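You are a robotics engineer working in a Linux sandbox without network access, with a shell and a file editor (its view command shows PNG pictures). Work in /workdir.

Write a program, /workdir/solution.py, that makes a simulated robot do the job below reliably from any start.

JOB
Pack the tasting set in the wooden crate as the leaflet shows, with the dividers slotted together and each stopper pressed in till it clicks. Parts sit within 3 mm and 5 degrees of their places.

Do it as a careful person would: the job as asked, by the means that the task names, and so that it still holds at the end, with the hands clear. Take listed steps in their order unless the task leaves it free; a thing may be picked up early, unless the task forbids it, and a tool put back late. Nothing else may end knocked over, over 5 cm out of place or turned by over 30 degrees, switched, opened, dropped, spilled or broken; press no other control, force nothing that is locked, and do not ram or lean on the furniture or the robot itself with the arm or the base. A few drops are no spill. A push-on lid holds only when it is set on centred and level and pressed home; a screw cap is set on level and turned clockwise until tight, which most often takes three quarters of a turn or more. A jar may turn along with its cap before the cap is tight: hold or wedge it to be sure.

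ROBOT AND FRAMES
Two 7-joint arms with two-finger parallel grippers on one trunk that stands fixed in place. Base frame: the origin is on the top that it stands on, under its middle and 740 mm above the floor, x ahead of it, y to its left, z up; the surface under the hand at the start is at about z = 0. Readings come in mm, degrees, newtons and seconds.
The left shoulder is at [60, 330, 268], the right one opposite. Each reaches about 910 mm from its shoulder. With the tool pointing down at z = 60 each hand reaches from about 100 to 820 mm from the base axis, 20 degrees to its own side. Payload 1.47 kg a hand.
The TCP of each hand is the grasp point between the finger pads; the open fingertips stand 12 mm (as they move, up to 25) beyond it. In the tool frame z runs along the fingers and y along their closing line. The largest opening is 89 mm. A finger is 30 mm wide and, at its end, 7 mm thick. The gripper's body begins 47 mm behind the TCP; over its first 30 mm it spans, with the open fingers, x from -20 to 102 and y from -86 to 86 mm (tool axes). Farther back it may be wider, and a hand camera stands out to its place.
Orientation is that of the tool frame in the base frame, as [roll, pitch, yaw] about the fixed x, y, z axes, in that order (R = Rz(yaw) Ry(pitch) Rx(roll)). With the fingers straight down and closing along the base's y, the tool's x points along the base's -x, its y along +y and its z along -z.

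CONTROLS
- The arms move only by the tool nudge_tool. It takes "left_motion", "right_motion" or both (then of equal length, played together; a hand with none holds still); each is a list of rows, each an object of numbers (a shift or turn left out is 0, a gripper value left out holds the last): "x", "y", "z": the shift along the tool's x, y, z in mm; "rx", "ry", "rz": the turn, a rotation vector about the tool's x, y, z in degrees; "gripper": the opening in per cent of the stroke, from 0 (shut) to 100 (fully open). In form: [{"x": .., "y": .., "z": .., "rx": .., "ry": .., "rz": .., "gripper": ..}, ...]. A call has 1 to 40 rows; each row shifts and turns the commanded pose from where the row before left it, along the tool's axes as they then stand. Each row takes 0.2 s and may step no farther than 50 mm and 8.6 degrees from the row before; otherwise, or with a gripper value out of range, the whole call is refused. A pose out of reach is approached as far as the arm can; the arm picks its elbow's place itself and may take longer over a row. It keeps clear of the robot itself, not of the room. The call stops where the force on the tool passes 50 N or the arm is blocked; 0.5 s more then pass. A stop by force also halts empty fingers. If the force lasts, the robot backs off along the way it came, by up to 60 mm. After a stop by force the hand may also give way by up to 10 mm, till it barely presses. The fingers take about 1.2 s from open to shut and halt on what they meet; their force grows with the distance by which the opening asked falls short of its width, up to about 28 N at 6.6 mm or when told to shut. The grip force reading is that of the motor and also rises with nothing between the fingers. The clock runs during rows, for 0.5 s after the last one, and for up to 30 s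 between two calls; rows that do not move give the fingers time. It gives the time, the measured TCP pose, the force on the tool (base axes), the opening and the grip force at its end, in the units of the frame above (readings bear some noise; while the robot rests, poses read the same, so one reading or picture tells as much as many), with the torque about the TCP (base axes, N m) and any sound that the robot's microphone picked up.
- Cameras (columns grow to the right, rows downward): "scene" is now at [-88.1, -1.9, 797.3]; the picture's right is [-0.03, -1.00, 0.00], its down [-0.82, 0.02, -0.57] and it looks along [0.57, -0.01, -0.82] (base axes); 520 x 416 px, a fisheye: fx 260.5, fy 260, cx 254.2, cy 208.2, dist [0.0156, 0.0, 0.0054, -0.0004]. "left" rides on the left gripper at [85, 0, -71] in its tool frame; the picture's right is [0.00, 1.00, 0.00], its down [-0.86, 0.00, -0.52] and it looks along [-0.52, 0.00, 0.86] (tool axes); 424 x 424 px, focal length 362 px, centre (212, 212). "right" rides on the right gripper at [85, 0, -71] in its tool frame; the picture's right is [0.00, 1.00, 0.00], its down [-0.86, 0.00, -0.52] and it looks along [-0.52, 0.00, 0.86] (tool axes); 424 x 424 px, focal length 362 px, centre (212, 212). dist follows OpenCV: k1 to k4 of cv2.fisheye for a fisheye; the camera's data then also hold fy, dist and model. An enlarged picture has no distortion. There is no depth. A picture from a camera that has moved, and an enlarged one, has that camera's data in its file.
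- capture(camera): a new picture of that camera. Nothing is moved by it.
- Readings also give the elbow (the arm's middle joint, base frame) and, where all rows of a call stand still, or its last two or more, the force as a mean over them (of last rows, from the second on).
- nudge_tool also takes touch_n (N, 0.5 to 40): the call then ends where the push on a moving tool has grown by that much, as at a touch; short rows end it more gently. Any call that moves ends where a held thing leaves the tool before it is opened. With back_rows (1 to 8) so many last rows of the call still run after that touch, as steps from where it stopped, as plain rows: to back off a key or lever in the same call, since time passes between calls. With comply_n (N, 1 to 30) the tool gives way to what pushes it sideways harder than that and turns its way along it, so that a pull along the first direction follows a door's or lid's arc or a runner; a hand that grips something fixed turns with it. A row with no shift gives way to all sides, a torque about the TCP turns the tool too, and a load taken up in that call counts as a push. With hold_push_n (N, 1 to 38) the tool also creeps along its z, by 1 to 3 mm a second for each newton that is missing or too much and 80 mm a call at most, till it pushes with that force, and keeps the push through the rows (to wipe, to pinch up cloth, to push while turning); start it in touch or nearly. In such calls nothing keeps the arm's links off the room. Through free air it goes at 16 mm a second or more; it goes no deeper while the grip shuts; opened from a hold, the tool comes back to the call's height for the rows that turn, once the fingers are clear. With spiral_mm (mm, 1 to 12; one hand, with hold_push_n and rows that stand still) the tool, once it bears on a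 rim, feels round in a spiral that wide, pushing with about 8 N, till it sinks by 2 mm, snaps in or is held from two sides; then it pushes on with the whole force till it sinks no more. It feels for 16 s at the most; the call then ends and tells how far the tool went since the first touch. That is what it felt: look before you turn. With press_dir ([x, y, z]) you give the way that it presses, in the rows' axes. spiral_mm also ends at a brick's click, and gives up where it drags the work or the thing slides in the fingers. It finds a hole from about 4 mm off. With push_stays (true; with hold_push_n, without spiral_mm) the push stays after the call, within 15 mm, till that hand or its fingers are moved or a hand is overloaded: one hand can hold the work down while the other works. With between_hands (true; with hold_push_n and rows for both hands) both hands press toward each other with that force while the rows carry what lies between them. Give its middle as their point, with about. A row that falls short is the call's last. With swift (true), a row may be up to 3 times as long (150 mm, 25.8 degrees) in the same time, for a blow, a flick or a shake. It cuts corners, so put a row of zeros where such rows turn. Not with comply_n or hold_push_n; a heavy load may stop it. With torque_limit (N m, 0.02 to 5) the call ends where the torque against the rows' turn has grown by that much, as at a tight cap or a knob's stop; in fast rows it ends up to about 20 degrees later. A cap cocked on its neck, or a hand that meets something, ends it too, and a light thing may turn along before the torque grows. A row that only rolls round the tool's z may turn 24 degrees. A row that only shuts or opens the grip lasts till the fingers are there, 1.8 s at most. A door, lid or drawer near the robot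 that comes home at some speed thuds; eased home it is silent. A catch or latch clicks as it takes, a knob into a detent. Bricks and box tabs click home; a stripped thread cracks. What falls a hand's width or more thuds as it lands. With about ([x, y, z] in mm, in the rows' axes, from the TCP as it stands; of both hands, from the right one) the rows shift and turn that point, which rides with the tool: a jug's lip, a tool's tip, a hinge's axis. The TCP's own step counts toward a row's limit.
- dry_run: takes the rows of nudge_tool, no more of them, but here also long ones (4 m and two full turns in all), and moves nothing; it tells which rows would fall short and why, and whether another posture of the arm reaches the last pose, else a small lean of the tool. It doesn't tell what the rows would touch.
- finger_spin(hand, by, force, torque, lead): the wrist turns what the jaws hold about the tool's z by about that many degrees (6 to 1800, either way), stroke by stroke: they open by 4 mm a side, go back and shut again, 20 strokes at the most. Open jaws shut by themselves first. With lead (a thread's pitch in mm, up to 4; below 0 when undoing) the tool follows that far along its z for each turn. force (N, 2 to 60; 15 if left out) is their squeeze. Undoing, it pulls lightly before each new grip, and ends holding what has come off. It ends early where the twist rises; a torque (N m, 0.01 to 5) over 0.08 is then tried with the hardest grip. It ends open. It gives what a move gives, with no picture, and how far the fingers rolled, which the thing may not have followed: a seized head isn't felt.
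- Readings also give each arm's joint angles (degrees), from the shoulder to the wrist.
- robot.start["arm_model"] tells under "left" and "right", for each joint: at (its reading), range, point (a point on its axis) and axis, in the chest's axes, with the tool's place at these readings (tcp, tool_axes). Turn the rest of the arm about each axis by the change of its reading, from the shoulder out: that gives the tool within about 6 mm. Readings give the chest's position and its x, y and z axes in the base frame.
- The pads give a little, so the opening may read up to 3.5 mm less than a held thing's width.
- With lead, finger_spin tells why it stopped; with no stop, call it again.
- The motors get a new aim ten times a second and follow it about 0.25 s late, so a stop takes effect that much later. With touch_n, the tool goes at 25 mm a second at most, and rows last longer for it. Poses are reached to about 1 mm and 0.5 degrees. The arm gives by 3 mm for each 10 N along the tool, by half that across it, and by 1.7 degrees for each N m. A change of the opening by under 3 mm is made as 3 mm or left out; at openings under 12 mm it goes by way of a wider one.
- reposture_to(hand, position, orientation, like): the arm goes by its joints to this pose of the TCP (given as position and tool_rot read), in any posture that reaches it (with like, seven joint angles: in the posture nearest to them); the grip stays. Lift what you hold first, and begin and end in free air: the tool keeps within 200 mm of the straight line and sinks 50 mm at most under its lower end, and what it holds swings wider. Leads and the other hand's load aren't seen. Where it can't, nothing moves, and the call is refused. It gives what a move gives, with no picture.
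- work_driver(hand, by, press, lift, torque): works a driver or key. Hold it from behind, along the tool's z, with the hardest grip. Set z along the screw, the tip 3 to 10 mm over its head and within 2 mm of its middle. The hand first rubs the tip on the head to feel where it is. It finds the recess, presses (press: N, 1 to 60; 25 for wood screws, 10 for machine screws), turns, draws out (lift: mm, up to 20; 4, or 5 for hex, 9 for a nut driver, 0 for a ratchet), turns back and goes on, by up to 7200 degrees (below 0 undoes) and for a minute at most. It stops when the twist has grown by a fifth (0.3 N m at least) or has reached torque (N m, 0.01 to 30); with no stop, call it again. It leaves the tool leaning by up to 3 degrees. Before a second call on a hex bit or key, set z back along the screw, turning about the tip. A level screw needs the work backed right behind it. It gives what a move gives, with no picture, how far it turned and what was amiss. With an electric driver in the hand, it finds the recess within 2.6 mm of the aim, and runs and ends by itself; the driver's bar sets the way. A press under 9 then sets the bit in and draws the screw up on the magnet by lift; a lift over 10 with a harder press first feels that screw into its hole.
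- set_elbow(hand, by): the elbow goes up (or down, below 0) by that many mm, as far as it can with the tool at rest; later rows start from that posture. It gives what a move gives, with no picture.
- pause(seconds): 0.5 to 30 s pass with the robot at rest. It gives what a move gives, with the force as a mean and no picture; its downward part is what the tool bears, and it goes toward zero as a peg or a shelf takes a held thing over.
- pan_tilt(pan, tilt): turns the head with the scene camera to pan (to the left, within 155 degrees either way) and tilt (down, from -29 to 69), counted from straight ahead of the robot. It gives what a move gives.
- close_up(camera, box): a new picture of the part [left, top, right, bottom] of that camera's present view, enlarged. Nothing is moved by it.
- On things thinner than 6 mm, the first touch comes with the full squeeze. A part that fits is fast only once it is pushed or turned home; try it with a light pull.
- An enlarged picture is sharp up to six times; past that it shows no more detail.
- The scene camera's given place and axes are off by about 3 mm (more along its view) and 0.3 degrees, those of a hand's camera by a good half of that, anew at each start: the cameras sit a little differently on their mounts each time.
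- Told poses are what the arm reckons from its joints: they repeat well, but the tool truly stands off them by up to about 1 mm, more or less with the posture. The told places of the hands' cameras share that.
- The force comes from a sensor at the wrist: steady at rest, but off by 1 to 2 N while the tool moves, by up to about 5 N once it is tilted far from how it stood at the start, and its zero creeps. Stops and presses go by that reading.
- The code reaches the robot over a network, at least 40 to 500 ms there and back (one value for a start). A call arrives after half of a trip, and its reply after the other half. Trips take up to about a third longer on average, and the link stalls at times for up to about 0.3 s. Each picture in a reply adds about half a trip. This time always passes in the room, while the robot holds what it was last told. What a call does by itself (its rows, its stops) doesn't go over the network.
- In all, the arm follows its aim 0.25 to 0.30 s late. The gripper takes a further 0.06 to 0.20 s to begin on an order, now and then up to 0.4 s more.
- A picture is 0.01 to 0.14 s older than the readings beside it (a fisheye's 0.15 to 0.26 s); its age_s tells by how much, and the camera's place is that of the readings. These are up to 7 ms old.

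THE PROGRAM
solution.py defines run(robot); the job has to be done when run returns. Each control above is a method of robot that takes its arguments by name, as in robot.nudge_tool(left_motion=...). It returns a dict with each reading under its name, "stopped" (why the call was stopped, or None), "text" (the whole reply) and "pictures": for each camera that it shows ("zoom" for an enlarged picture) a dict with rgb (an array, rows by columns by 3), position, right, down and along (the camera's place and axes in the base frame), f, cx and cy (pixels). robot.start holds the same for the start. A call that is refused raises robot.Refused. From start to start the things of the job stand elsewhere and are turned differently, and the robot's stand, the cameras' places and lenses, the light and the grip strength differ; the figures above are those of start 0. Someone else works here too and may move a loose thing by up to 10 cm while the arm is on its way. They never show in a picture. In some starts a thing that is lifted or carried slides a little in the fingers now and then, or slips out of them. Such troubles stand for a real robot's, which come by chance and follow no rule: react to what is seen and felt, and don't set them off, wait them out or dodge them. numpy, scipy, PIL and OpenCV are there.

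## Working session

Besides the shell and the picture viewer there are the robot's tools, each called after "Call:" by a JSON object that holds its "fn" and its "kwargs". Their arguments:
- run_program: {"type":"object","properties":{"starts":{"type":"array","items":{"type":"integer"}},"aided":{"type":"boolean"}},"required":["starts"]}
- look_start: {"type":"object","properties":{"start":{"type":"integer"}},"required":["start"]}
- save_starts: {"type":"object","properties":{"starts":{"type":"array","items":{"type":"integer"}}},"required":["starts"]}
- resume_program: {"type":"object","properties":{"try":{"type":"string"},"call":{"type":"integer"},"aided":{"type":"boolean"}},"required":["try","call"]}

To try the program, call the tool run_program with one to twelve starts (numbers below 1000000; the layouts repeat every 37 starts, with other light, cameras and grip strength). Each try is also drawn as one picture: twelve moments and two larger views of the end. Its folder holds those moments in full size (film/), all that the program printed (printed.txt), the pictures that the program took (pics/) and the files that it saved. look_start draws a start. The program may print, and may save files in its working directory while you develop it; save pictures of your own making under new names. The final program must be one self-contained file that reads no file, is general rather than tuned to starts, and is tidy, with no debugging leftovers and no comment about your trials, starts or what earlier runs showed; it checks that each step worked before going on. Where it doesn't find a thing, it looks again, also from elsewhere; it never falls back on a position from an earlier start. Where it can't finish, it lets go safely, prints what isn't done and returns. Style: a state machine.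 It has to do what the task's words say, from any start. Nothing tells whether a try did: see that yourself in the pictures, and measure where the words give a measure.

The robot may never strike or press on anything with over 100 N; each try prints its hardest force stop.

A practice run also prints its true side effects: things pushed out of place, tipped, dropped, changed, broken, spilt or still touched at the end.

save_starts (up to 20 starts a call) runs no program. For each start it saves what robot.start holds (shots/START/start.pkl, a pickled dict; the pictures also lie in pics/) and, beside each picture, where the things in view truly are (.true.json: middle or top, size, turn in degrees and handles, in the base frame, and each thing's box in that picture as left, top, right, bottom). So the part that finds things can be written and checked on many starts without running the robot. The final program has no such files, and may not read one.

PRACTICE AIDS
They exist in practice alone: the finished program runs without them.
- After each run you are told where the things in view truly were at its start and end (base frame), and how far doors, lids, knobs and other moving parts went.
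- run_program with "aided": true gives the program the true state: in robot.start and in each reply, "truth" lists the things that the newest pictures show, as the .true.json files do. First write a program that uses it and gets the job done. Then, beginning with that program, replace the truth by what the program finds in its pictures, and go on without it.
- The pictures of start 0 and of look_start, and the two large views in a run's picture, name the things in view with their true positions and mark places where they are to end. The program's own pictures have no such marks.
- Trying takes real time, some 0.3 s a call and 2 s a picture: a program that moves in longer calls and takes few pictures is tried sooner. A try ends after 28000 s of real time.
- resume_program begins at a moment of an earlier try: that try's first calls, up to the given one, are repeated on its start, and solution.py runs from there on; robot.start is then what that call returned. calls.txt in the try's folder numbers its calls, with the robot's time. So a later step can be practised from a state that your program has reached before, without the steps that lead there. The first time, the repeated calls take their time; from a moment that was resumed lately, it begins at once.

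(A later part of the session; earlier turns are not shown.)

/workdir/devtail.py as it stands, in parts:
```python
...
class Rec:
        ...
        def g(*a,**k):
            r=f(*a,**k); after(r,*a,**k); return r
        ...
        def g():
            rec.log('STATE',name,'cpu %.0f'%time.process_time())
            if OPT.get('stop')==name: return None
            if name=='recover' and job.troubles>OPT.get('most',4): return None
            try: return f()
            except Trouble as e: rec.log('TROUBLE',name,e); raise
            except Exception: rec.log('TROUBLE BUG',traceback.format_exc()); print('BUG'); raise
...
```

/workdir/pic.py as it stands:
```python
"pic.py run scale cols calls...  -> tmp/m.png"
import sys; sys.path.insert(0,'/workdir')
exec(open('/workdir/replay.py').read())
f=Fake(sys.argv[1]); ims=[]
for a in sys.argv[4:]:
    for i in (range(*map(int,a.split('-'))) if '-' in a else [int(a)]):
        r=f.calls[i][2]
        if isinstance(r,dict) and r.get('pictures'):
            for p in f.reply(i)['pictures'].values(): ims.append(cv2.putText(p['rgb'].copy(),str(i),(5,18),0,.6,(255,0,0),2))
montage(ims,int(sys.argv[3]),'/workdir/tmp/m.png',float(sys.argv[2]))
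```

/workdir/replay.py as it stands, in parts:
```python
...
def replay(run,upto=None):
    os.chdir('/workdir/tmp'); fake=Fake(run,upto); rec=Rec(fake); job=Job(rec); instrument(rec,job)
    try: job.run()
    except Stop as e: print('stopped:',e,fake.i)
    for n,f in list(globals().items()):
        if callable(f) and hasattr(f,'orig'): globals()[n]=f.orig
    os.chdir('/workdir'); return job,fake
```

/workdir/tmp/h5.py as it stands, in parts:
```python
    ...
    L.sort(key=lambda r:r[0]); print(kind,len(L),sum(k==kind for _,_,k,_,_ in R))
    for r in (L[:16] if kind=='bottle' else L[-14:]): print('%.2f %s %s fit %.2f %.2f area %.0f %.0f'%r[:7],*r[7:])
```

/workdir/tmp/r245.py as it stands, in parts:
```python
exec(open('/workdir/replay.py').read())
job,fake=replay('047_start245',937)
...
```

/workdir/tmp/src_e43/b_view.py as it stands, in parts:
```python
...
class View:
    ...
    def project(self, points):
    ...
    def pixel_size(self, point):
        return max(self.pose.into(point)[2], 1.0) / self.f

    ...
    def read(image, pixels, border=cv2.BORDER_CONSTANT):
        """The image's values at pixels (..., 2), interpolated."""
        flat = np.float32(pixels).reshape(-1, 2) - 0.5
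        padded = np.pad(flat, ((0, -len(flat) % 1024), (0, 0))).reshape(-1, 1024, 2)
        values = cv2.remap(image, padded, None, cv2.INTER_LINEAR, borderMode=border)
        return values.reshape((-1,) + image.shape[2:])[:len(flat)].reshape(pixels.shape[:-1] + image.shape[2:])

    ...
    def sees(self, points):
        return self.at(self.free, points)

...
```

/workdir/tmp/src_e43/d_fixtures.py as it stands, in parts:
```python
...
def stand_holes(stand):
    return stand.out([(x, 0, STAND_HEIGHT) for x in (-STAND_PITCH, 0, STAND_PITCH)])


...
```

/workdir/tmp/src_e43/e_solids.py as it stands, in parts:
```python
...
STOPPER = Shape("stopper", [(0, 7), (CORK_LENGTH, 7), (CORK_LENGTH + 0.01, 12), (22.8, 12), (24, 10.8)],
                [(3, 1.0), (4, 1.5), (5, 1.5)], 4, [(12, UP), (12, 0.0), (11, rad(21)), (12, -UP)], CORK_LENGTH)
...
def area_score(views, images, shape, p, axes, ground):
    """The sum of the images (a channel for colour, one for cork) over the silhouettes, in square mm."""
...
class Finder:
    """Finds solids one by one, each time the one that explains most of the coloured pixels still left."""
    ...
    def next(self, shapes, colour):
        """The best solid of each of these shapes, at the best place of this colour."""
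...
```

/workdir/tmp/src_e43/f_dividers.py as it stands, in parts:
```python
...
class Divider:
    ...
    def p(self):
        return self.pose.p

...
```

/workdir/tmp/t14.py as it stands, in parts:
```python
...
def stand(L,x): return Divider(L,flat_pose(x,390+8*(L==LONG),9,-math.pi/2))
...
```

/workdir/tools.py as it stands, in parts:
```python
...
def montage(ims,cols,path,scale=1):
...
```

```bash
cd /workdir && sed -n 242,300p runs/048_start257/log.txt | cut -c1-200; python3 pic.py 048_start257 1.2 4 525-541 720-722
```

```text
720/1298   offset green bottle [-1.4 -5.6] q0.36 err [-5.5  1.4 -0.5] tilt 0
720/1298 STATE seat_stopper cpu 53
725/1310   lower 13.5 xy [0.5 0. ] F [-0.2, 1.3, 1.1]
728/1315 STATE carry cpu 53
737/1322   UNSEEN green bottle 1 views q0.37
737/1322 STATE seat_stopper cpu 53
741/1333   lower 1.8 xy [0.3 0.5] F [-0.3, 1.3, 1.7]
745/1340 STATE choose cpu 53
745/1340 STATE press_stopper cpu 53
751/1349   crate sight_crate [368.3  28.2] -90.0 q0.69 [array([367.,  30.])]
751/1349   offset green bottle [-1.3  0.9] q0.64 err [ 0.4  1.1 -0.5] tilt 0
752/1352   gap 0.0
758/1363   lower 2.1 xy [0.3 0.7] F [0.0, -0.4, 0.3]
759/1365   shift [ 0.  -0.1 -2.5] [369.  117.9 147.9] F [-0.5 -0.1  4.5]
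760/1366   shift [-0.2  0.  -2.5] [369.4 118.4 147.8] F [-0.9 -1.   7.3]
761/1367   shift [-0.3 -0.3 -2.5] [369.4 118.9 147.7] F [-1.  -2.2 10.7]
762/1369   shift [-0.3 -0.7 -2.5] [369.6 118.9 147.6] F [-2.  -2.2 14.8]
763/1370   shift [-0.7 -0.7 -2.5] [369.4 118.9 147.5] F [-0.9 -2.2 16.5]
764/1371   shift [-0.3 -0.7 -2.5] [369.5 118.9 147.3] F [-1.2 -1.9 19.6]
765/1373    ['heard: snap']
765/1373   shift [-0.4 -0.6 -2.5] [369.3 118.6 146.5] F [-1.  -2.3 22.8]
766/1375   shift [0.4 0.6 2.5] [369.2 117.5 147.5] F [-0.1 -0.1 -0.2]
772/1382   crate sight_crate [368.4  28.3] -90.1 q0.69 [array([367.,  30.])]
772/1382   offset green bottle [-2.1  0.9] q0.66 err [-0.4  0.7 -0.5] tilt 0
772/1382 STATE choose cpu 54
772/1382 STATE centre cpu 54
772/1382   plan green bottle [367.7 115.7  62.5] ax [0.0, 0.0, 1.0] right b0 w23 c0/3/3 lean 0/0 way [0. 0. 1.] to green bottle [367.7 115.7  62.5] ax [0.0, 0.0, 1.0]
778/1388   crate sight_crate [368.6  28.4] -90.1 q0.69 [array([367.,  30.])]
778/1388   offset green bottle [-1.8  0.6] q0.67 err [-1.   1.5 -0.5] tilt 0
781/1398   gap 23.1
792/1412   crate sight_crate [368.5  28.3] -90.1 q0.69 [array([367.,  30.])]
792/1412   offset green bottle [-0.3  0.7] q0.65 err [-0.8  1.2 -0.5] tilt 0
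792/1412 STATE choose cpu 55
792/1412   plan stopper [ 559.9 -362.2   11.3] ax [-0.01, 0.9, 0.43] right b-30 w24 c2/8/7 lean 34/30 way [0. 0. 1.] to stopper [311.  115.5 120. ] ax [0.0, 0.0, 1.0]
792/1412 STATE take cpu 55
799/1422   fit track stopper [ 559.8 -361.3   11.3] ax [0.01, 0.9, 0.43] moved [-0.1  0.9  0. ] 1deg q0.60 
802/1431   gap 23.5
806/1434 STATE carry cpu 56
815/1445   crate sight_crate [368.5  28.3] -90.1 q0.69 [array([367.,  30.])]
815/1445   offset orange bottle [0.9 0. ] q0.47 err [ 0.7 -1.  -0.5] tilt 0
815/1445 STATE seat_stopper cpu 56
820/1458   lower 1.7 xy [-0.   0.4] F [-0.4, 0.2, -0.7]
823/1463 STATE choose cpu 56
823/1463 STATE press_stopper cpu 56
829/1469   crate sight_crate [368.6  28.6] -90.1 q0.68 [array([367.,  30.])]
829/1469   offset orange bottle [1.8 0.5] q0.67 err [ 0.4  0.  -0.5] tilt 0
830/1473   gap 0.0
834/1481   lower 2.0 xy [-0. -0.] F [-0.1, 0.1, 0.2]
835/1483   shift [-0.2 -0.  -2.5] [311.6 114.4 147.9] F [-0.5 -0.6  3.4]
836/1484   shift [-0.3 -0.3 -2.5] [311.4 114.7 147.8] F [-0.3 -1.6  7.6]
837/1485   shift [-0.3 -0.6 -2.5] [311.5 114.9 147.7] F [-0.7 -1.7 10.5]
838/1486   shift [-0.4 -0.6 -2.5] [311.6 115.2 147.6] F [-1.4 -2.2 15.2]
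839/1488   shift [-0.6 -0.8 -2.5] [311.6 115.2 147.5] F [-0.9 -2.  17.5]
840/1489   shift [-0.5 -0.7 -2.5] [311.3 115.  147.3] F [-0.2 -1.3 20. ]
841/1490    ['heard: snap']
841/1490   shift [-0.2 -0.5 -2.5] [311.2 115.3 146.4] F [-1.1 -2.8 24.3]
842/1493   shift [0.2 0.5 2.5] [311.4 113.9 147.6] F [-0.1  0.  -0.4]
847/1498   crate sight_crate [368.5  28.6] -90.1 q0.68 [array([367.,  31.])]
847/1498   offset orange bottle [0.9 0.7] q0.66 err [-0.2  0.  -0.5] tilt 0
```

View /workdir/tmp/m.png

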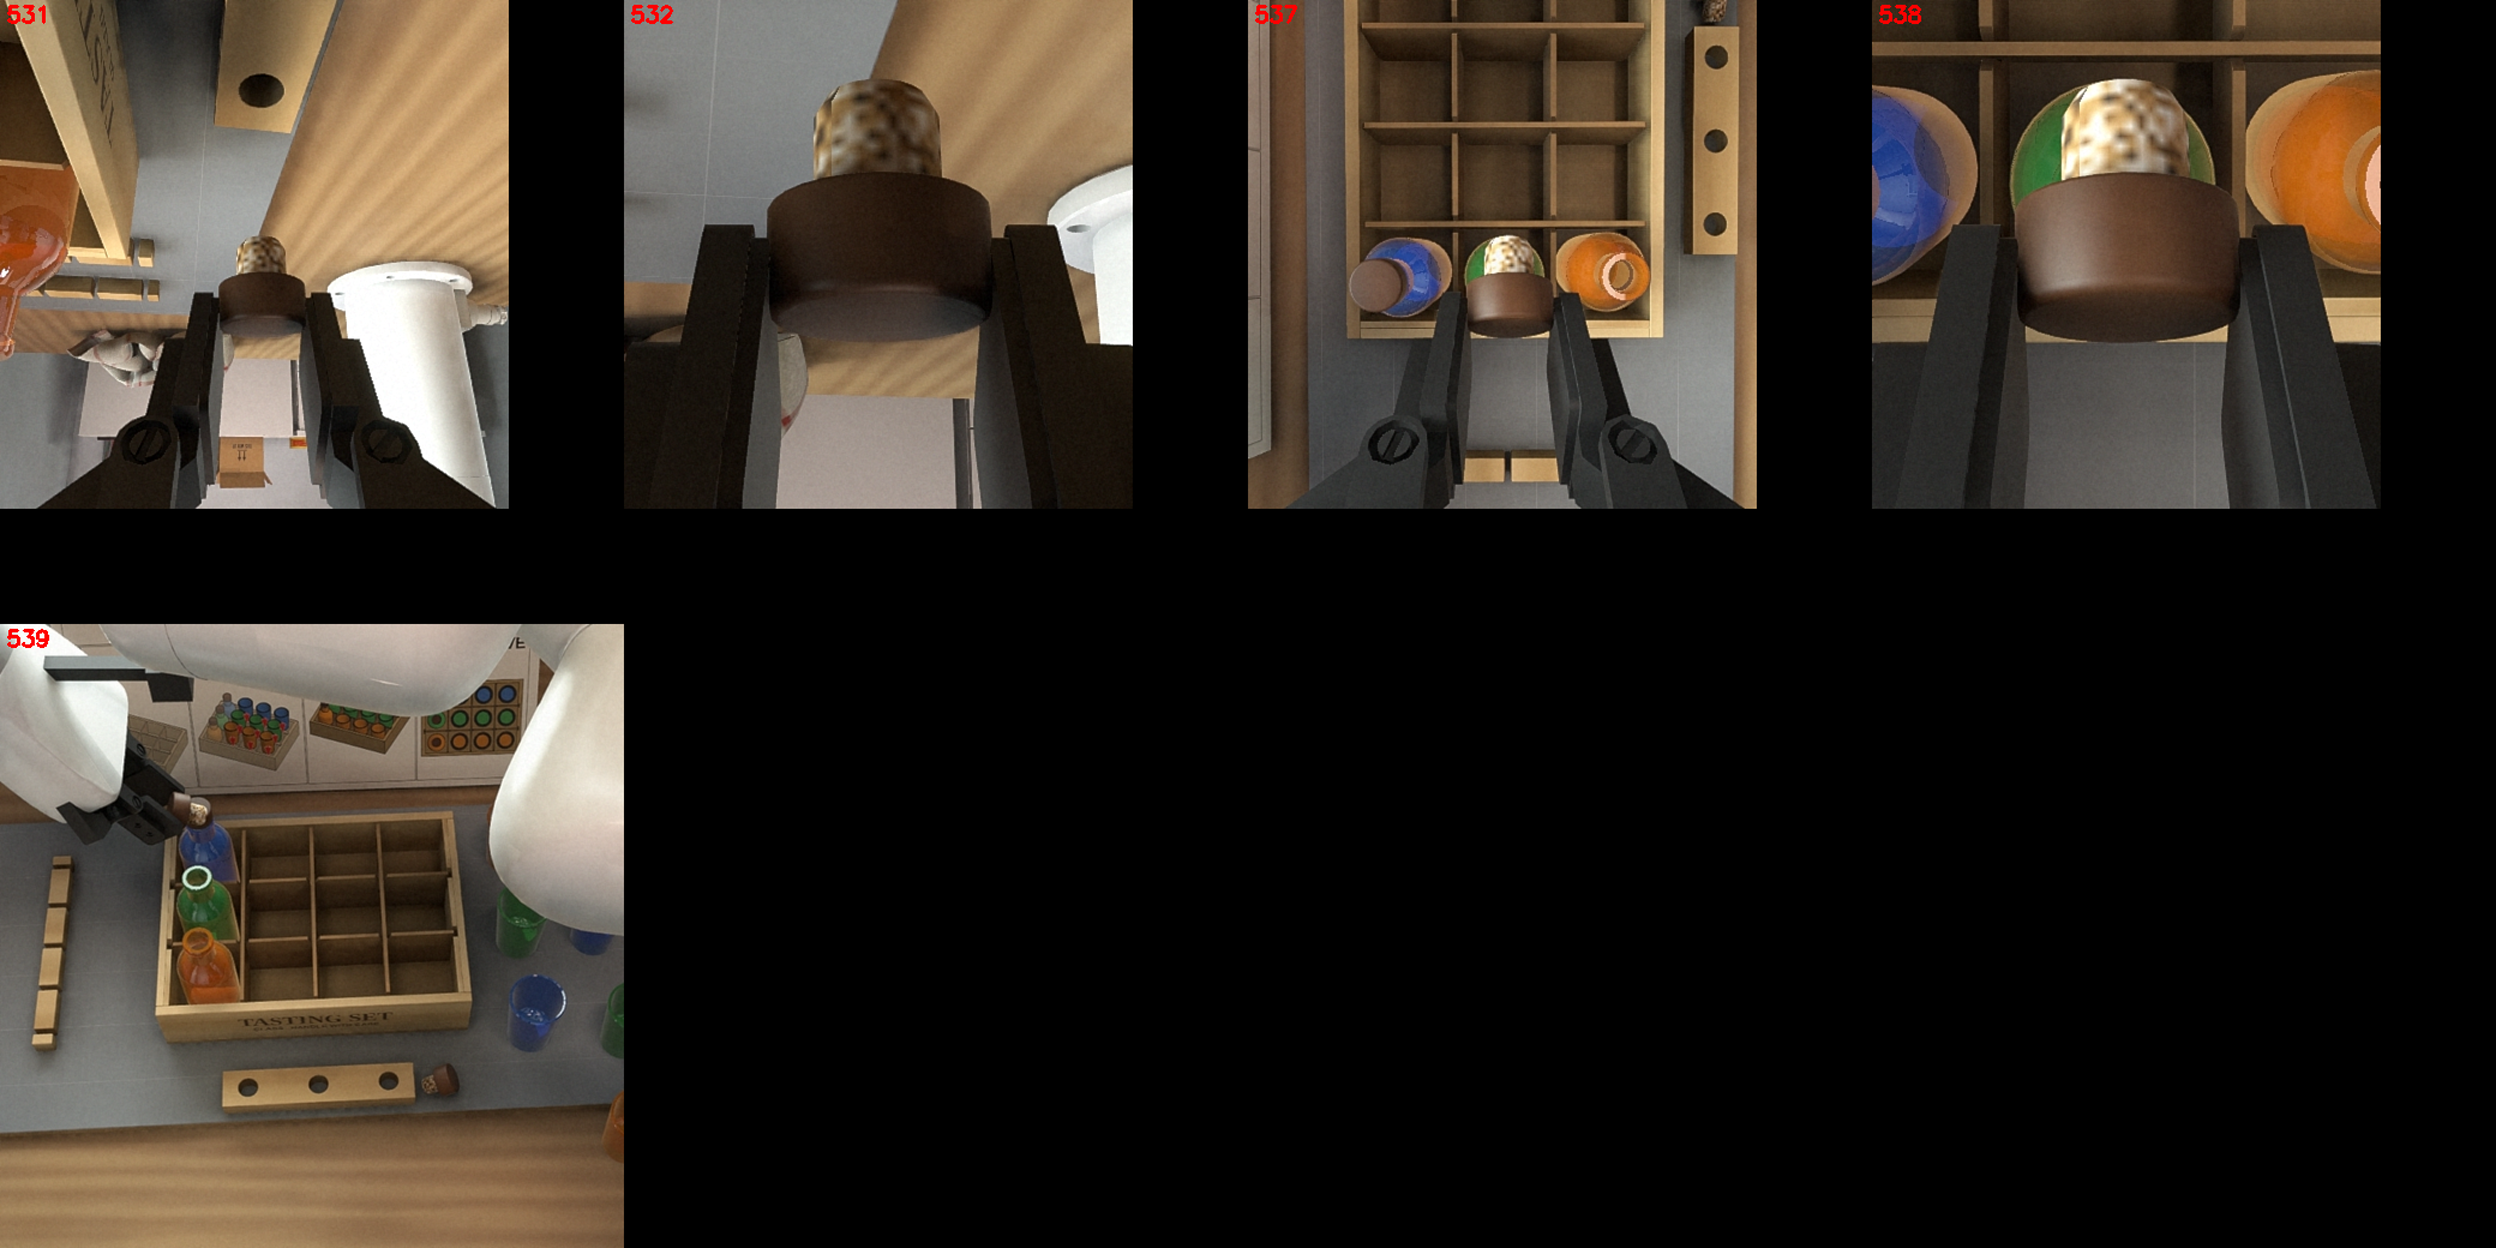

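```bash
cd /workdir && python3 pic.py 048_start257 1.0 4 517-531 ; grep -n "stopper \[" runs/048_start257/log.txt | head -12 | cut -c1-200; grep -h "STATE seat_stopper" -A1 runs/04[2-8]*/log.txt | grep lower | awk '{print int($3/3)*3}' | sort -n | uniq -c; grep -c "stopper doesn't go in" runs/04[0-8]*/log.txt | grep -v ":0"
```

```text
22:      stopper [173.3 -94.4  12. ] ax [0.0, 0.0, 1.0] q0.56  
23:      stopper [226.7 -65.6  19.2] ax [0.08, -0.93, 0.37] q0.61  
24:      stopper [226.8  88.6  28.7] ax [0.29, -0.88, 0.38] q0.48 
26:      stopper [173.1 -94.   12. ] ax [0.0, 0.0, 1.0] q0.50  
27:      stopper [226.4 -65.3  19.9] ax [0.06, -0.9, 0.43] q0.52  
28:      stopper [227.   89.1  28.5] ax [0.15, -0.9, 0.42] q0.41 
150:465/880   plan stopper [173.1 -94.   12. ] ax [0.0, 0.0, 1.0] right b-15 w24 c0/2/1 lean 15/15 way [0. 0. 1.] to stopper [424.9 116.  120. ] ax [0.0, 0.0, 1.0]
153:472/889   fit track stopper [172.4 -93.6  12. ] ax [0.0, 0.0, 1.0] moved [-0.7  0.4  0. ] 0deg q0.65 
178:517/963   plan stopper [227.   89.1  28.5] ax [0.15, -0.9, 0.42] right b30 w24 c7/13/8 lean 35/30 way [0. 0. 1.] to stopper [367.9 115.6 120. ] ax [0.0, 0.0, 1.0]
180:525/976   fit track stopper [226.6  89.3  28.5] ax [0.14, -0.9, 0.42] moved [-0.4  0.2  0. ] 1deg q0.66 
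217:627/1132   plan stopper [ 560. -355.   12.] ax [0.0, 0.0, 1.0] right b0 w24 c0/3/3 lean 0/0 way [0. 0. 1.] to stopper [368.3 115.8 120. ] ax [0.0, 0.0, 1.0]
219:633/1138   fit track stopper [ 558.9 -364.6   12. ] ax [0.0, 0.0, 1.0] moved [-1.1 -9.6  0. ] 0deg q0.34 
    163 0
      5 3
      5 6
     12 9
      8 12
runs/041_start190/log.txt:4
runs/048_start257/log.txt:1
```

View /workdir/tmp/m.png

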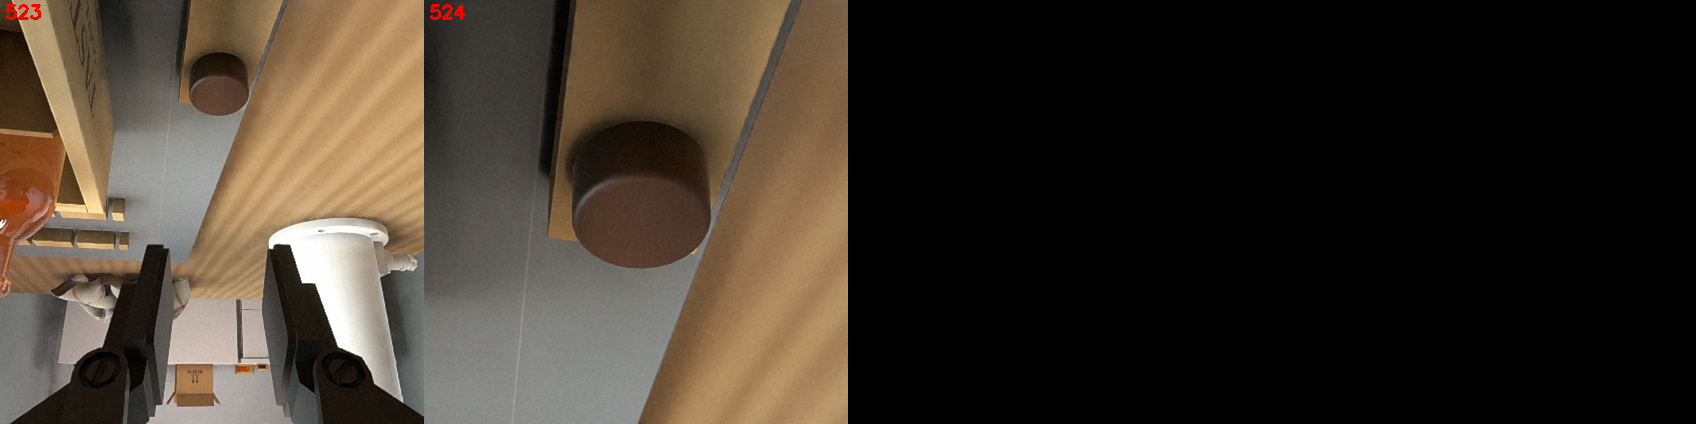

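```bash
cd /workdir && cat src/e_solids.py; grep -n "STAND" src/d_fixtures.py
```

```text
# ---------------------------------------------------------------- glasses, bottles and stoppers

class Shape:
    """A solid of revolution. Heights count from its middle; its outline runs from the foot to the top."""

    def __init__(self, name, outline, rings, spacing, stances, cork=0.0, rim=0.0):
        self.name, self.stances = name, stances      # the middle's height and the axis's rise as it may rest
        self.rim = rim                               # the width of the rim round its mouth
        outline = np.array(outline, float)
        self.half = outline[-1, 0] / 2
        self.outline = outline - [self.half, 0]
        self.radius, self.coloured_from = outline[:, 1].max(), cork - self.half - 0.1
        closed = np.vstack([(-self.half, 0), self.outline, (self.half, 0)])
        faces = unit(np.diff(closed, axis=0) * [1, -1])[:, ::-1]     # outward normals, as (axial, radial)
        bands = [(a + (b - a) * (i + 0.5) / n, face, dist(a, b) / n) for a, b, face in zip(closed, closed[1:], faces)
                 for n in [max(1, round(dist(a, b) / spacing))] for i in range(n)]
        skin = [(*self.ring(h, r, angle), *self.ring(*face, angle), 2 * math.pi * r * width / count)
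                for k, ((h, r), face, width) in enumerate(bands) for count in [max(3, round(6.3 * r / spacing))]
                for angle in 2 * math.pi * (np.arange(count) + k / 2) / count]
        self.skin = np.array(skin)                   # point, normal, area
        self.coloured = self.skin[:, 2] > self.coloured_from
        self.flanks = np.array([(a + (b - a) * t).tolist() + [*face, dist(a, b) / n]
                                for a, b, face in zip(closed, closed[1:], faces) if face[1] > 0.5
                                for n in [max(1, round(2 * dist(a, b) / spacing))] for t in (np.arange(n) + 0.5) / n])
        self.corners = [(*closed[i], faces[i - 1], faces[i], weight) for i, weight in rings]

    @staticmethod
    def ring(height, radius, angle):
        return radius * math.cos(angle), radius * math.sin(angle), height

    def radius_at(self, height):
        return np.interp(height, *self.outline.T)

    def distance(self, height, radius):
        """Roughly how far points lie outside it."""
        side = radius - self.radius_at(height)
        for h, r in self.outline:
            side = np.minimum(side, np.hypot(radius - r, height - h))
        end = np.abs(height) - self.half
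        return np.hypot(side.clip(0), end.clip(0)) + np.maximum(side, end).clip(None, 0)


UP = math.pi / 2
CORK_LENGTH = 13.0
GOOD_FIT = 0.45      # the edge score of a solid that is surely there
SEEN_FIT = 0.34      # and of one that is seen where it was expected
GLASS = Shape("glass", [(0, 18), (60, 22)], [(1, 0.6), (2, 1.5)], 10, [(30, UP), (20, rad(3.8)), (30, -UP)], rim=1.9)
BOTTLE = Shape("bottle", [(0, 22), (56, 22), (65, 18.5), (75, 10), (90, 10), (90.5, 11.5), (95, 11.5)],
               [(1, 0.7), (7, 2.0)], 11, [(47.5, UP), (22, 0.0)], rim=3.4)
STOPPER = Shape("stopper", [(0, 7), (CORK_LENGTH, 7), (CORK_LENGTH + 0.01, 12), (22.8, 12), (24, 10.8)],
                [(3, 1.0), (4, 1.5), (5, 1.5)], 4, [(12, UP), (12, 0.0), (11, rad(21)), (12, -UP)], CORK_LENGTH)


def frames(axes):
    """Rotation matrices whose z axes are these."""
    x = unit(np.cross(axes, [0.61, 0.79, 0.03]))
    return np.stack([x, np.cross(axes, x), axes], -1)


@dataclass(eq=False)
class Solid:
    shape: Shape
    colour: str
    p: np.ndarray        # its middle
    axis: np.ndarray     # from its foot to its top
    fit: float = 0.0     # how well it lay on the edges in the pictures

    def __str__(self):
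        return self.shape.name if self.shape is STOPPER else f"{self.colour} {self.shape.name}"

    def moved(self, pose):
        return replace(self, p=pose.out(self.p), axis=pose.R @ self.axis)

    def along(self, height):
        return self.p + np.multiply.outer(height, self.axis)

    def skin(self):
        return Pose(self.p, frames(self.axis)).out(self.shape.skin[:, :3])

    def frames(self, reference):
        """The frames in which it looks the same; the first has its y axis level, or along the reference."""
        upright = abs(self.axis[2]) >= 0.9
        side = unit(reference - (reference @ self.axis) * self.axis if upright else np.cross(Z, self.axis))
        first = np.column_stack([np.cross(side, self.axis), side, self.axis])
        return first @ about_z(np.radians(np.arange(0, 360, 15)))

    def distance(self, points):
        height = (points - self.p) @ self.axis
        return self.shape.distance(height, np.linalg.norm(points - self.along(height), axis=-1))

    @property
    def tilt(self):
        return math.acos(np.clip(self.axis[2], -1, 1))

    @property
    def lowest(self):
        h, r = self.shape.outline.T
        return float((self.p[2] + h * self.axis[2] - r * math.sin(self.tilt)).min())

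    def silhouette(self, view, grow=0.0):
        """Its outline's filling, as a picture."""
        image = np.zeros(view.free.shape, np.uint8)
        frame, around = Pose(self.p, frames(self.axis)), heading(np.linspace(0, 2 * math.pi, 20))
        rings = [view.project(frame.out((r + grow) * around + h * (1 + grow / self.shape.half) * Z))
                 for h, r in self.shape.outline]
        if view.pose.into(self.p)[2] > 50:
            for pair in zip(rings, rings[1:]):
                cv2.fillConvexPoly(image, cv2.convexHull(np.vstack(pair).clip(-3000, 3000).astype(np.int32)), 1)
        return image > 0


def hidden_below(ground, p):
    """For solids with their middles at these places: the height below which the crate hides them."""
    return np.where(ground(p) == FLOOR, RIM, -10.0)


def facing_skin(view, shape, p, axes, floor):
    """For a batch of poses: pixels of the skin, and how much of the silhouette each one stands for."""
    R = frames(axes)
    towards = unit(view.pose.p - p)[:, None] @ R
    points = shape.skin[:, :3] @ R.swapaxes(-1, -2) + p[:, None]
    areas = shape.skin[:, 6] * dot(shape.skin[:, 3:6], towards).clip(0) * (points[..., 2] > np.reshape(floor, (-1, 1)))
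    for step in (3, 8, 14) if shape is STOPPER else ():
        x, y, z = np.moveaxis(shape.skin[:, :3] + step * towards, -1, 0)
        areas *= (np.abs(z) > shape.half) | (np.hypot(x, y) > shape.radius_at(z) - 0.1)
    return view.project(points), areas


def outline_edges(eye, shape, p, axes, whole_rim=False):
    """For a batch of poses: points, outward normals and lengths of the edges that show from the eye."""
    offset = eye - p
    height = dot(offset, axes)[:, None]
    near = unit(offset - height * axes + 1e-6)
    away = dot(offset, near)[:, None]
    side = np.cross(axes, near)

    def place(h, radial, cos, sin):
        outward = cos[..., None] * near[:, None] + sin[..., None] * side[:, None]
        return h[..., None] * axes[:, None] + radial[..., None] * outward
    parts = []
    h, r, axial, radial, length = shape.flanks.T
    cos = (r - (height - h) * axial / radial) / np.maximum(away, 1e-6)
    length = length * ramp(np.abs(cos), 1, 0.8) * (away / np.hypot(away, height)) ** (4 if shape is GLASS else 2)
    length = length * (h > shape.coloured_from)
    cos = cos.clip(-1, 1)
    for sin in (np.sqrt(1 - cos ** 2), -np.sqrt(1 - cos ** 2)):
        parts.append((place(h, r, cos, sin), place(axial, radial, cos, sin), length))
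    angle = np.linspace(0, 2 * math.pi, 24, endpoint=False)[None]
    cos, sin = np.cos(angle), np.sin(angle)
    for h, r, below, above, weight in shape.corners:
        front = [ramp((axial * (height - h) + radial * (away * cos - r)) / np.hypot(away, height), -0.05, 0.05)
                 for axial, radial in (below, above)]
        point = place(np.array(h), np.array(r), cos, sin)
        normal = unit(np.cross(place(np.array(0.0), np.array(1.0), -sin, cos), offset[:, None] - point))
        normal *= np.sign(dot(normal, place(*np.array(below + above), cos, sin)))[..., None]
        parts.append((point, normal, weight * r * 0.26 * np.abs(front[0] - front[1])))
        if shape.rim and h > 0:
            outward = normal * np.sign(dot(normal, place(np.array(0.0), np.array(1.0), cos, sin)))[..., None]
            shows_from = (0.35, 0.7) if whole_rim else (0.75, 0.95)
            steep = weight * r * 0.26 * ramp(height / np.hypot(away, height), *shows_from)
            parts.append((point, outward, steep * front[0] * front[1]))
            if whole_rim:
                inner = place(np.array(h), np.array(r - shape.rim), cos, sin)
                parts.append((inner, -outward, 0.6 * steep * np.ones_like(cos)))
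    points, normals, lengths = (np.concatenate(part, 1) for part in zip(*parts))
    return points + p[:, None], normals, lengths


def edge_score(views, solid, p, axes, mm, floor, plain):
    """How well outlines at these poses lie on edges, above the floor; close views count most.

    Edges of the solid's colour tell what it is. Plain edges of any colour, which make up that part of the score, tell
    more exactly where it is: glass is clear at its edges, and it glints.
    """
    total = weight = 1e-6
    for view in views:
        points, normals, lengths = outline_edges(view.pose.p, solid.shape, p, axes, floor > 0)
        blur, reach = reach_for(view, solid.p, mm)
        lengths = lengths * (points[..., 2] > floor) / max(view.pixel_size(solid.p), 0.3)
        step = view.steps(view.colour(blur), points, normals, reach)
        merit = plain * strength(step) + (1 - plain) * soft(step @ TINTS[solid.colour], 0.15)
        total = total + (lengths * merit).sum(1)
        weight = weight + lengths[0] @ (0.2 + 0.8 * view.sees(points[0]))
    return total / weight


def area_score(views, images, shape, p, axes, ground):
    """The sum of the images (a channel for colour, one for cork) over the silhouettes, in square mm."""
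    total, floor = 0, hidden_below(ground, p)
    for view, image in zip(views, images):
        pixels, areas = facing_skin(view, shape, p, axes, floor)
        values = view.read(image, pixels)
        values = np.where(shape.coloured, values[..., 0], values[..., 1])
        clear = 1 if shape is STOPPER else 1.5 * areas / shape.skin[:, 6]      # glass seen at a slant shows no colour
        total = total + (areas * np.where(values < 0, clear * values, values)).sum(1)
    return total


def showing(view, solid, floor=-10.0):
    """The part of its silhouette that is in view, and the part of that which has its colour."""
    pixels, areas = facing_skin(view, solid.shape, solid.p[None], solid.axis[None], floor)
    areas = areas * solid.shape.coloured
    seen = areas * view.read(view.free, pixels)
    coloured = seen * view.read(view.mask(solid.colour), pixels)
    return seen.sum() / max(areas.sum(), 1e-6), coloured.sum() / max(seen.sum(), 1e-6)


def fit_solid(views, solid, shift, swing, sizes=(2.0, 0.7), floor=-10.0, samples=20):
    """Fit a solid to its edges. It may shift by about each row of shift and swing by about each row of swing."""
    views = [view for view in views if showing(view, solid, floor)[0] > 0.25]
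    shift, swing = np.reshape(shift, (-1, 3)), np.reshape(swing, (-1, 3))

    def poses(rows):
        return solid.p + rows[:, :len(shift)] @ shift, turn(rows[:, len(shift):] @ swing) @ solid.axis
    if not views:
        return solid, 0.0
    row = np.zeros(len(shift) + len(swing))
    for k, mm in enumerate(sizes):
        def score(rows):
            part = 0.85 if mm < 1.6 else 0.5
            return edge_score(views, solid, *poses(rows), mm, floor, part) - 0.004 * (rows ** 2).sum(1)
        row, _ = maximise(score, row, np.full(len(row), 0.4 ** k), 4 + len(row) // 2,
                          (20 if k else samples) + 8 * len(row))
    p, axis = poses(row[None])
    coloured, plain = (edge_score(views, solid, p, axis, sizes[-1], floor, part)[0] for part in (0.4, 0.85))
    on_wood = floor > 0 or solid.colour == "orange"      # there, colour tells little
    return replace(solid, p=p[0], axis=axis[0]), float(max(coloured, on_wood * (plain - 0.12)))


def settle(views, solid, ground, spread=3.0):
    """Fit a solid that rests on something. One that stands is set squarely on the ground, unless it plainly leans."""
    square, square_value, floor = None, -1.0, hidden_below(ground, solid.p)
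    if abs(solid.axis[2]) > math.cos(rad(7)):
        square, _ = fit_solid(views, solid, spread * np.eye(3)[:2], [], (2.0,), floor)
        square = replace(square, p=np.append(square.p[:2], ground(square.p[None])[0] + solid.shape.half),
                         axis=np.sign(solid.axis[2]) * Z)
        square, square_value = fit_solid(views, square, 1.5 * np.eye(3)[:2], [], (1.2, 0.7), floor)
        feet = square.p + 1.5 * solid.shape.radius * heading(np.arange(8) * math.pi / 4)
        if np.ptp(ground(feet)) < 1 and square_value > GOOD_FIT:
            return square, square_value
    free, value = fit_solid(views, solid, spread * np.diag([1, 1, 0.7]), rad(7) * frames(solid.axis).T[:2], floor=floor)
    if square and dist(free.p, square.p) < 2.5 and free.axis @ square.axis > math.cos(rad(6)):
        return square, max(value, square_value)
    return (square, square_value) if square_value > 0.87 * value else (free, value)


def track(views, solid, ground):
    """Fit a solid that rests as before, but may have shifted and turned a little."""
    swing = [rad(6) * Z] if abs(solid.axis[2]) < 0.99 else []
    return fit_solid(views, solid, 3 * np.eye(3)[:2], swing, (3.0, 1.5, 0.7), hidden_below(ground, solid.p))


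def resting(rows, stance, ground):
    """Middles and axes for rows of x, y and yaw."""
    height, rise = stance
    return (np.column_stack([rows[:, :2], ground(rows, rise == UP) + height]),
            math.cos(rise) * heading(rows[:, 2]) + math.sin(rise) * Z)


class Finder:
    """Finds solids one by one, each time the one that explains most of the coloured pixels still left."""

    def __init__(self, views, ground, region, hints=()):
        self.views, self.ground, self.region = views, ground, region
        self.hints = hints      # solids as they were found before
        self.left = [view.free.copy() for view in views]
        self.known = []

    def explain(self, solid, margin=1.5):
        self.known.append(solid)
        for view, left in zip(self.views, self.left):
            left[solid.silhouette(view, margin)] = 0

    def evidence(self, colour):
        images = []
        for view, left in zip(self.views, self.left):
            own = view.mask(colour)
            other = sum(view.mask(name) for name in COLOURS if name != colour) + 0.6 * view.mask("yellow")
            other = other.clip(0, 1) * (colour in COLOURS)
            cork = (view.mask("cork") - 0.35) * (1 - own) - own if colour == "brown" else own
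            images.append(left[..., None] * np.dstack([own - 0.7 * (1 - own) * (1 - other), cork]))
        return images

    def seeds(self, images, shape):
        """The places where most views agree on the colour."""
        step = shape.radius / 4
        xs, ys = (np.arange(low, high, step) for low, high in zip(*self.region))
        grid = np.stack(np.meshgrid(xs, ys, [0.0]), -1)[:, :, 0]
        grid[..., 2] = self.ground(grid.reshape(-1, 3)).reshape(grid.shape[:2]) + shape.radius + 2
        doubt = 0.15 if shape is STOPPER else 0.7
        votes = sum(view.at(image, grid)[..., 0].clip(-doubt) for view, image in zip(self.views, images))
        votes = cv2.GaussianBlur(votes, (0, 0), 2)
        peaks = (votes == cv2.dilate(votes, np.ones((9, 9)))) & (votes > 0.1)
        return grid[peaks][np.argsort(-votes[peaks])]

    def guesses(self, views, images, shape, colour, seed):
        """The best pose of each stance near a seed, and the hints there, with their scores."""
        found = [(area_score(views, images, shape, hint.p[None], hint.axis[None], self.ground)[0], hint)
                 for hint in self.hints
                 if (hint.shape, hint.colour) == (shape, colour) and dist(hint.p[:2], seed[:2]) < shape.half + 4]
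        for stance in shape.stances:
            def score(rows):
                return area_score(views, images, shape, *resting(rows, stance, self.ground), self.ground)
            lying = abs(stance[1]) < UP
            yaws = np.arange(16 if lying else 1) * math.pi / 8
            middles = seed - lying * (shape.coloured_from + shape.half) / 2 * heading(yaws)
            starts = np.column_stack([middles[:, :2], yaws])
            for start in np.roll(starts, -score(starts).argmax(), axis=0)[::8]:      # the best one, and its reverse
                row, value = maximise(score, start, [0.3 * shape.half] * 2 + [0.25], 5, 30)
                p, axis = resting(row[None], stance, self.ground)
                found.append((value, Solid(shape, colour, p[0], axis[0])))
        return [option for option in found
                if all(other.distance(option[1].p[None])[0] > 0.5 * shape.radius for other in self.known)]

    def next(self, shapes, colour):
        """The best solid of each of these shapes, at the best place of this colour."""
        evidence = self.evidence(colour)
        for seed in self.seeds(evidence, shapes[0])[:4]:
            near = seed + 30 * heading(np.arange(4) * UP)
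            chosen = [i for i, view in enumerate(self.views) if view.sees(near).any() or view.sees(seed[None]).any()]
            views, images = [self.views[i] for i in chosen], [evidence[i] for i in chosen]
            options = [option for shape in shapes for option in self.guesses(views, images, shape, colour, seed)]
            options.sort(key=lambda option: -option[0])
            top, fits = options[0][0] if options else 0.0, []
            for rank, (area, guess) in enumerate(options):
                first_of_shape = all(other.shape is not guess.shape for _, other in options[:rank])
                if (rank < 4 or first_of_shape) and area > 0.6 * max(top, guess.shape.radius ** 2):
                    solid, solid.fit = settle(views, guess, self.ground)
                    area = area_score(views, images, solid.shape, solid.p[None], solid.axis[None], self.ground)[0]
                    upturned = solid.shape is GLASS and solid.axis[2] < -0.5
                    fits.append((solid.fit + area / top - 0.15 * upturned, solid))
            if fits:
                return {solid.shape: solid for _, solid in sorted(fits, key=lambda fit: fit[0])}
        return {}

    def find(self, shapes, colour):
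        """Solids of one colour, at most one for each of the shapes; which is which is decided for all together."""
        def likeness(solid):
            return 0.13 + solid.fit / 2 if solid.shape is GLASS else solid.fit      # its outline fits a bottle too
        places = []
        while len(places) < len(shapes) and (fits := self.next(list(dict.fromkeys(shapes)), colour)):
            self.explain(max(fits.values(), key=likeness))
            places.append(fits)
        choices = ([fits[shape] for fits, shape in zip(places, order) if shape in fits]
                   for order in permutations(shapes))
        return max(choices, key=lambda solids: sum(map(likeness, solids)))
8:STAND_HALF, STAND_HEIGHT, STAND_PITCH = np.array([76.0, 15.0]), 15.0, 55.0
71:STAND_EDGES = rectangle(STAND_HALF, STAND_HEIGHT, 5)
123:        return bright_steps(views, STAND_EDGES, p, R, mm) - 0.5 * grey_steps(views, STAND_EDGES, p, R, mm)
131:    return stand.out([(x, 0, STAND_HEIGHT) for x in (-STAND_PITCH, 0, STAND_PITCH)])
```

```bash
cd /workdir && grep -h "plan stopper" runs/0[34]*/log.txt | sed 's/\[/ /g; s/\]/ /g; s/,/ /g' | awk '{z=$6; az=$10; k=(z>23.5?"high":"low") " " (az>0.99?"upright":(az>0.9?"leaning":(az<-0.9?"upturned":"lying"))); n[k]++} END{for(k in n) print k,n[k]}'; grep "plan stopper" runs/0[34]*/log.txt | sed 's/\[/ /g; s/\]/ /g; s/,/ /g' | awk '$6>23.5 && $10<0.99' | cut -c1-150 | head -20; sed -n 1,30p runs/048_start257/log.txt | cut -c1-150
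```

```text
high lying 1
low upturned 5
low lying 28
low upright 251
low leaning 1
high upright 84
runs/048_start257/log.txt:517/963   plan stopper  227.   89.1  28.5  ax  0.15  -0.9  0.42  right b30 w24 c7/13/8 lean 35/30 way  0. 0. 1.  to stopper 
0/0 STATE begin cpu 0
7/22   REPOSTURE left
15/40   REPOSTURE right
15/40 STATE survey cpu 1
20/43   crate find_crate [366.4  32.5] -89.9 q0.63 [array([365.,  30.])]
20/43   mat [356.1  33. ] q0.33
52/106   crate survey [365.9  28.9] -90.1 q0.58 [array([365.,  30.])]
52/106 STATE take_stock cpu 6
52/106   identify 8 views; unseen [] 
      blue glass [ 357.4 -207.6   39. ] ax [0.0, 0.0, 1.0] q0.49 err [ 0.4 -1.6  0. ] tilt 0 
      blue bottle [ 364.9 -350.4   56.5] ax [0.0, 0.0, 1.0] q0.50 err [-0.1 -1.4 -0.5] tilt 0 
      blue glass [ 271. -143.   39.] ax [0.0, 0.0, 1.0] q0.59 err [ 1. -1.  0.] tilt 0 
      blue glass [ 557.3 -227.4   20.1] ax [1.0, 0.01, 0.05] q0.63 err [-0.7 -2.4  1.1] tilt 87 
      green glass [ 260.6 -218.7   39. ] ax [0.0, 0.0, 1.0] q0.62 err [ 0.6 -1.7  0. ] tilt 0 
      green bottle [ 482.4 -437.8   21.3] ax [-0.04, -1.0, -0.02] q0.62 err [-0.6 -1.8 -0.7] tilt 90 
      green glass [ 357.5 -143.    39. ] ax [0.0, 0.0, 1.0] q0.54 err [ 0.5 -1.   0. ] tilt 0 
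      green glass [ 437.1 -241.8   39. ] ax [0.0, 0.0, 1.0] q0.53 err [ 0.1 -1.8  0. ] tilt 0 
      orange bottle [ 179.  -363.    50.9] ax [-0.25, 0.01, 0.97] q0.49 err [-1.  -1.  -0.1] tilt 15 
      orange glass [ 357.3 -271.5   39. ] ax [0.0, 0.0, 1.0] q0.55 err [ -86.7 -129.5    0. ] tilt 0 
      orange glass [ 176.4 -209.3   30. ] ax [0.0, 0.0, 1.0] q0.53 err [-267.6  -67.3   -9. ] tilt 0 
      orange glass [ 444.5 -143.1   39. ] ax [0.0, 0.0, 1.0] q0.49 err [ 0.5 -1.1  0. ] tilt 0 
      stopper [173.3 -94.4  12. ] ax [0.0, 0.0, 1.0] q0.56  
      stopper [226.7 -65.6  19.2] ax [0.08, -0.93, 0.37] q0.61  
      stopper [226.8  88.6  28.7] ax [0.29, -0.88, 0.38] q0.48 
97/204   identify 17 views; unseen [] 
      stopper [173.1 -94.   12. ] ax [0.0, 0.0, 1.0] q0.50  
      stopper [226.4 -65.3  19.9] ax [0.06, -0.9, 0.43] q0.52  
      stopper [227.   89.1  28.5] ax [0.15, -0.9, 0.42] q0.41 
97/204 STATE find_rack cpu 24
102/222   REPOSTURE right
```

```bash
cd /workdir && cat > tmp/r257.py <<'E'
exec(open('/workdir/replay.py').read())
job,fake=replay('048_start257',98)
w=job.world; print('stand',w.stand.p,np.degrees(w.stand.yaw),stand_holes(w.stand))
s=[x for x in w.loose if x.shape is STOPPER and x.p[2]>24][0]
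_settle=settle
def settle(views,g,ground):
    r=_settle(views,g,ground); print('   guess',g.p,g.axis.round(2).tolist(),'->',r[0].p,r[0].axis.round(2).tolist(),'q%.2f'%r[1],'area %.0f'%area_score(views,IM[0],STOPPER,r[0].p[None],r[0].axis[None],ground)[0]); return r
IM=[0]; _g=Finder.guesses
def guesses(self,views,images,*a):
    IM[0]=images; r=_g(self,views,images,*a)
    for v,x in r: print(' option %.0f'%v,x.p,x.axis.round(2).tolist())
    return r
Finder.guesses=guesses
for views in (job.views[:8],job.views):
    print(len(views),'views')
    f=Finder(views,w.ground,(s.p[:2]-30,s.p[:2]+30))
    r=f.next([STOPPER],'brown')
ims=[]
hole=stand_holes(w.stand); hole=hole[np.linalg.norm(hole-s.p,axis=1).argmin()]
for v in job.views:
    if v.sees(s.p[None])[0]>0:
        u=v.project(s.p[None])[0]; k=35/v.pixel_size(s.p)
        M=np.array([[150/k,0,150-u[0]*150/k],[0,150/k,150-u[1]*150/k]]); im=cv2.warpAffine(v.rgb,M,(300,300),flags=cv2.INTER_CUBIC); ims.append(im)
montage(ims,5,'/workdir/tmp/m.png',1)
E
python3 tmp/r257.py
```

```text
stopped: end 98
stand [228.1  28.6   9. ] -90.0303108158954 [[228.2  83.6  24. ]
 [228.1  28.6  24. ]
 [228.1 -26.4  24. ]]
8 views
 option 902 [228.8  83.3  24. ] [0.0, -0.0, 1.0]
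 option 796 [227.   89.9  36. ] [0.28, -0.96, 0.0]
 option 559 [231.4  75.   36. ] [-0.12, 0.99, 0.0]
 option 901 [225.2  89.7  35. ] [0.33, -0.87, 0.36]
 option 599 [230.2  76.7  35. ] [-0.25, 0.9, 0.36]
 option -100 [226.5  87.9  36. ] [0.0, 0.0, -1.0]
   guess [228.8  83.3  24. ] [0.0, -0.0, 1.0] -> [228.2  83.8  24. ] [0.0, 0.0, 1.0] q0.55 area 889
   guess [225.2  89.7  35. ] [0.33, -0.87, 0.36] -> [226.7  88.5  28.8] [0.31, -0.87, 0.38] q0.48 area 1158
   guess [227.   89.9  36. ] [0.28, -0.96, 0.0] -> [225.9  89.5  32.1] [0.37, -0.91, -0.18] q0.33 area 999
   guess [230.2  76.7  35. ] [-0.25, 0.9, 0.36] -> [230.   79.3  29.8] [-0.35, 0.9, 0.25] q0.37 area 647
17 views
 option 1222 [228.2  83.5  24. ] [0.0, -0.0, 1.0]
 option 658 [224.5  91.7  36. ] [0.47, -0.88, 0.0]
 option 352 [230.4  74.2  36. ] [-0.18, 0.98, 0.0]
 option 734 [224.8  89.8  35. ] [0.37, -0.86, 0.36]
 option 383 [230.4  76.8  35. ] [-0.26, 0.9, 0.36]
 option -46 [226.3  86.   36. ] [0.0, -0.0, -1.0]
   guess [228.2  83.5  24. ] [0.0, -0.0, 1.0] -> [227.5  84.7  24. ] [0.0, 0.0, 1.0] q0.53 area 1047
   guess [224.8  89.8  35. ] [0.37, -0.86, 0.36] -> [227.   89.1  28.7] [0.17, -0.91, 0.39] q0.41 area 1295
```

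View /workdir/tmp/m.png

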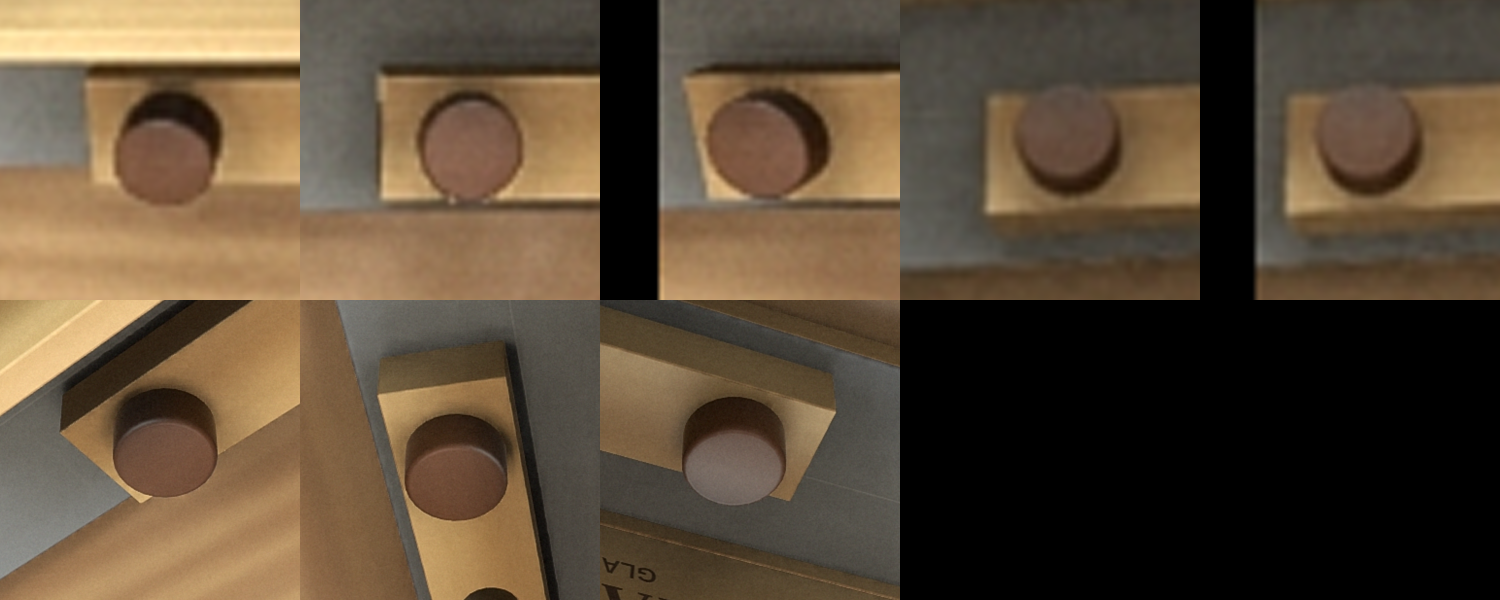

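```bash
cd /workdir && python3 pic.py 048_start255 1.0 4 735-786
```

```text
(no output)
```

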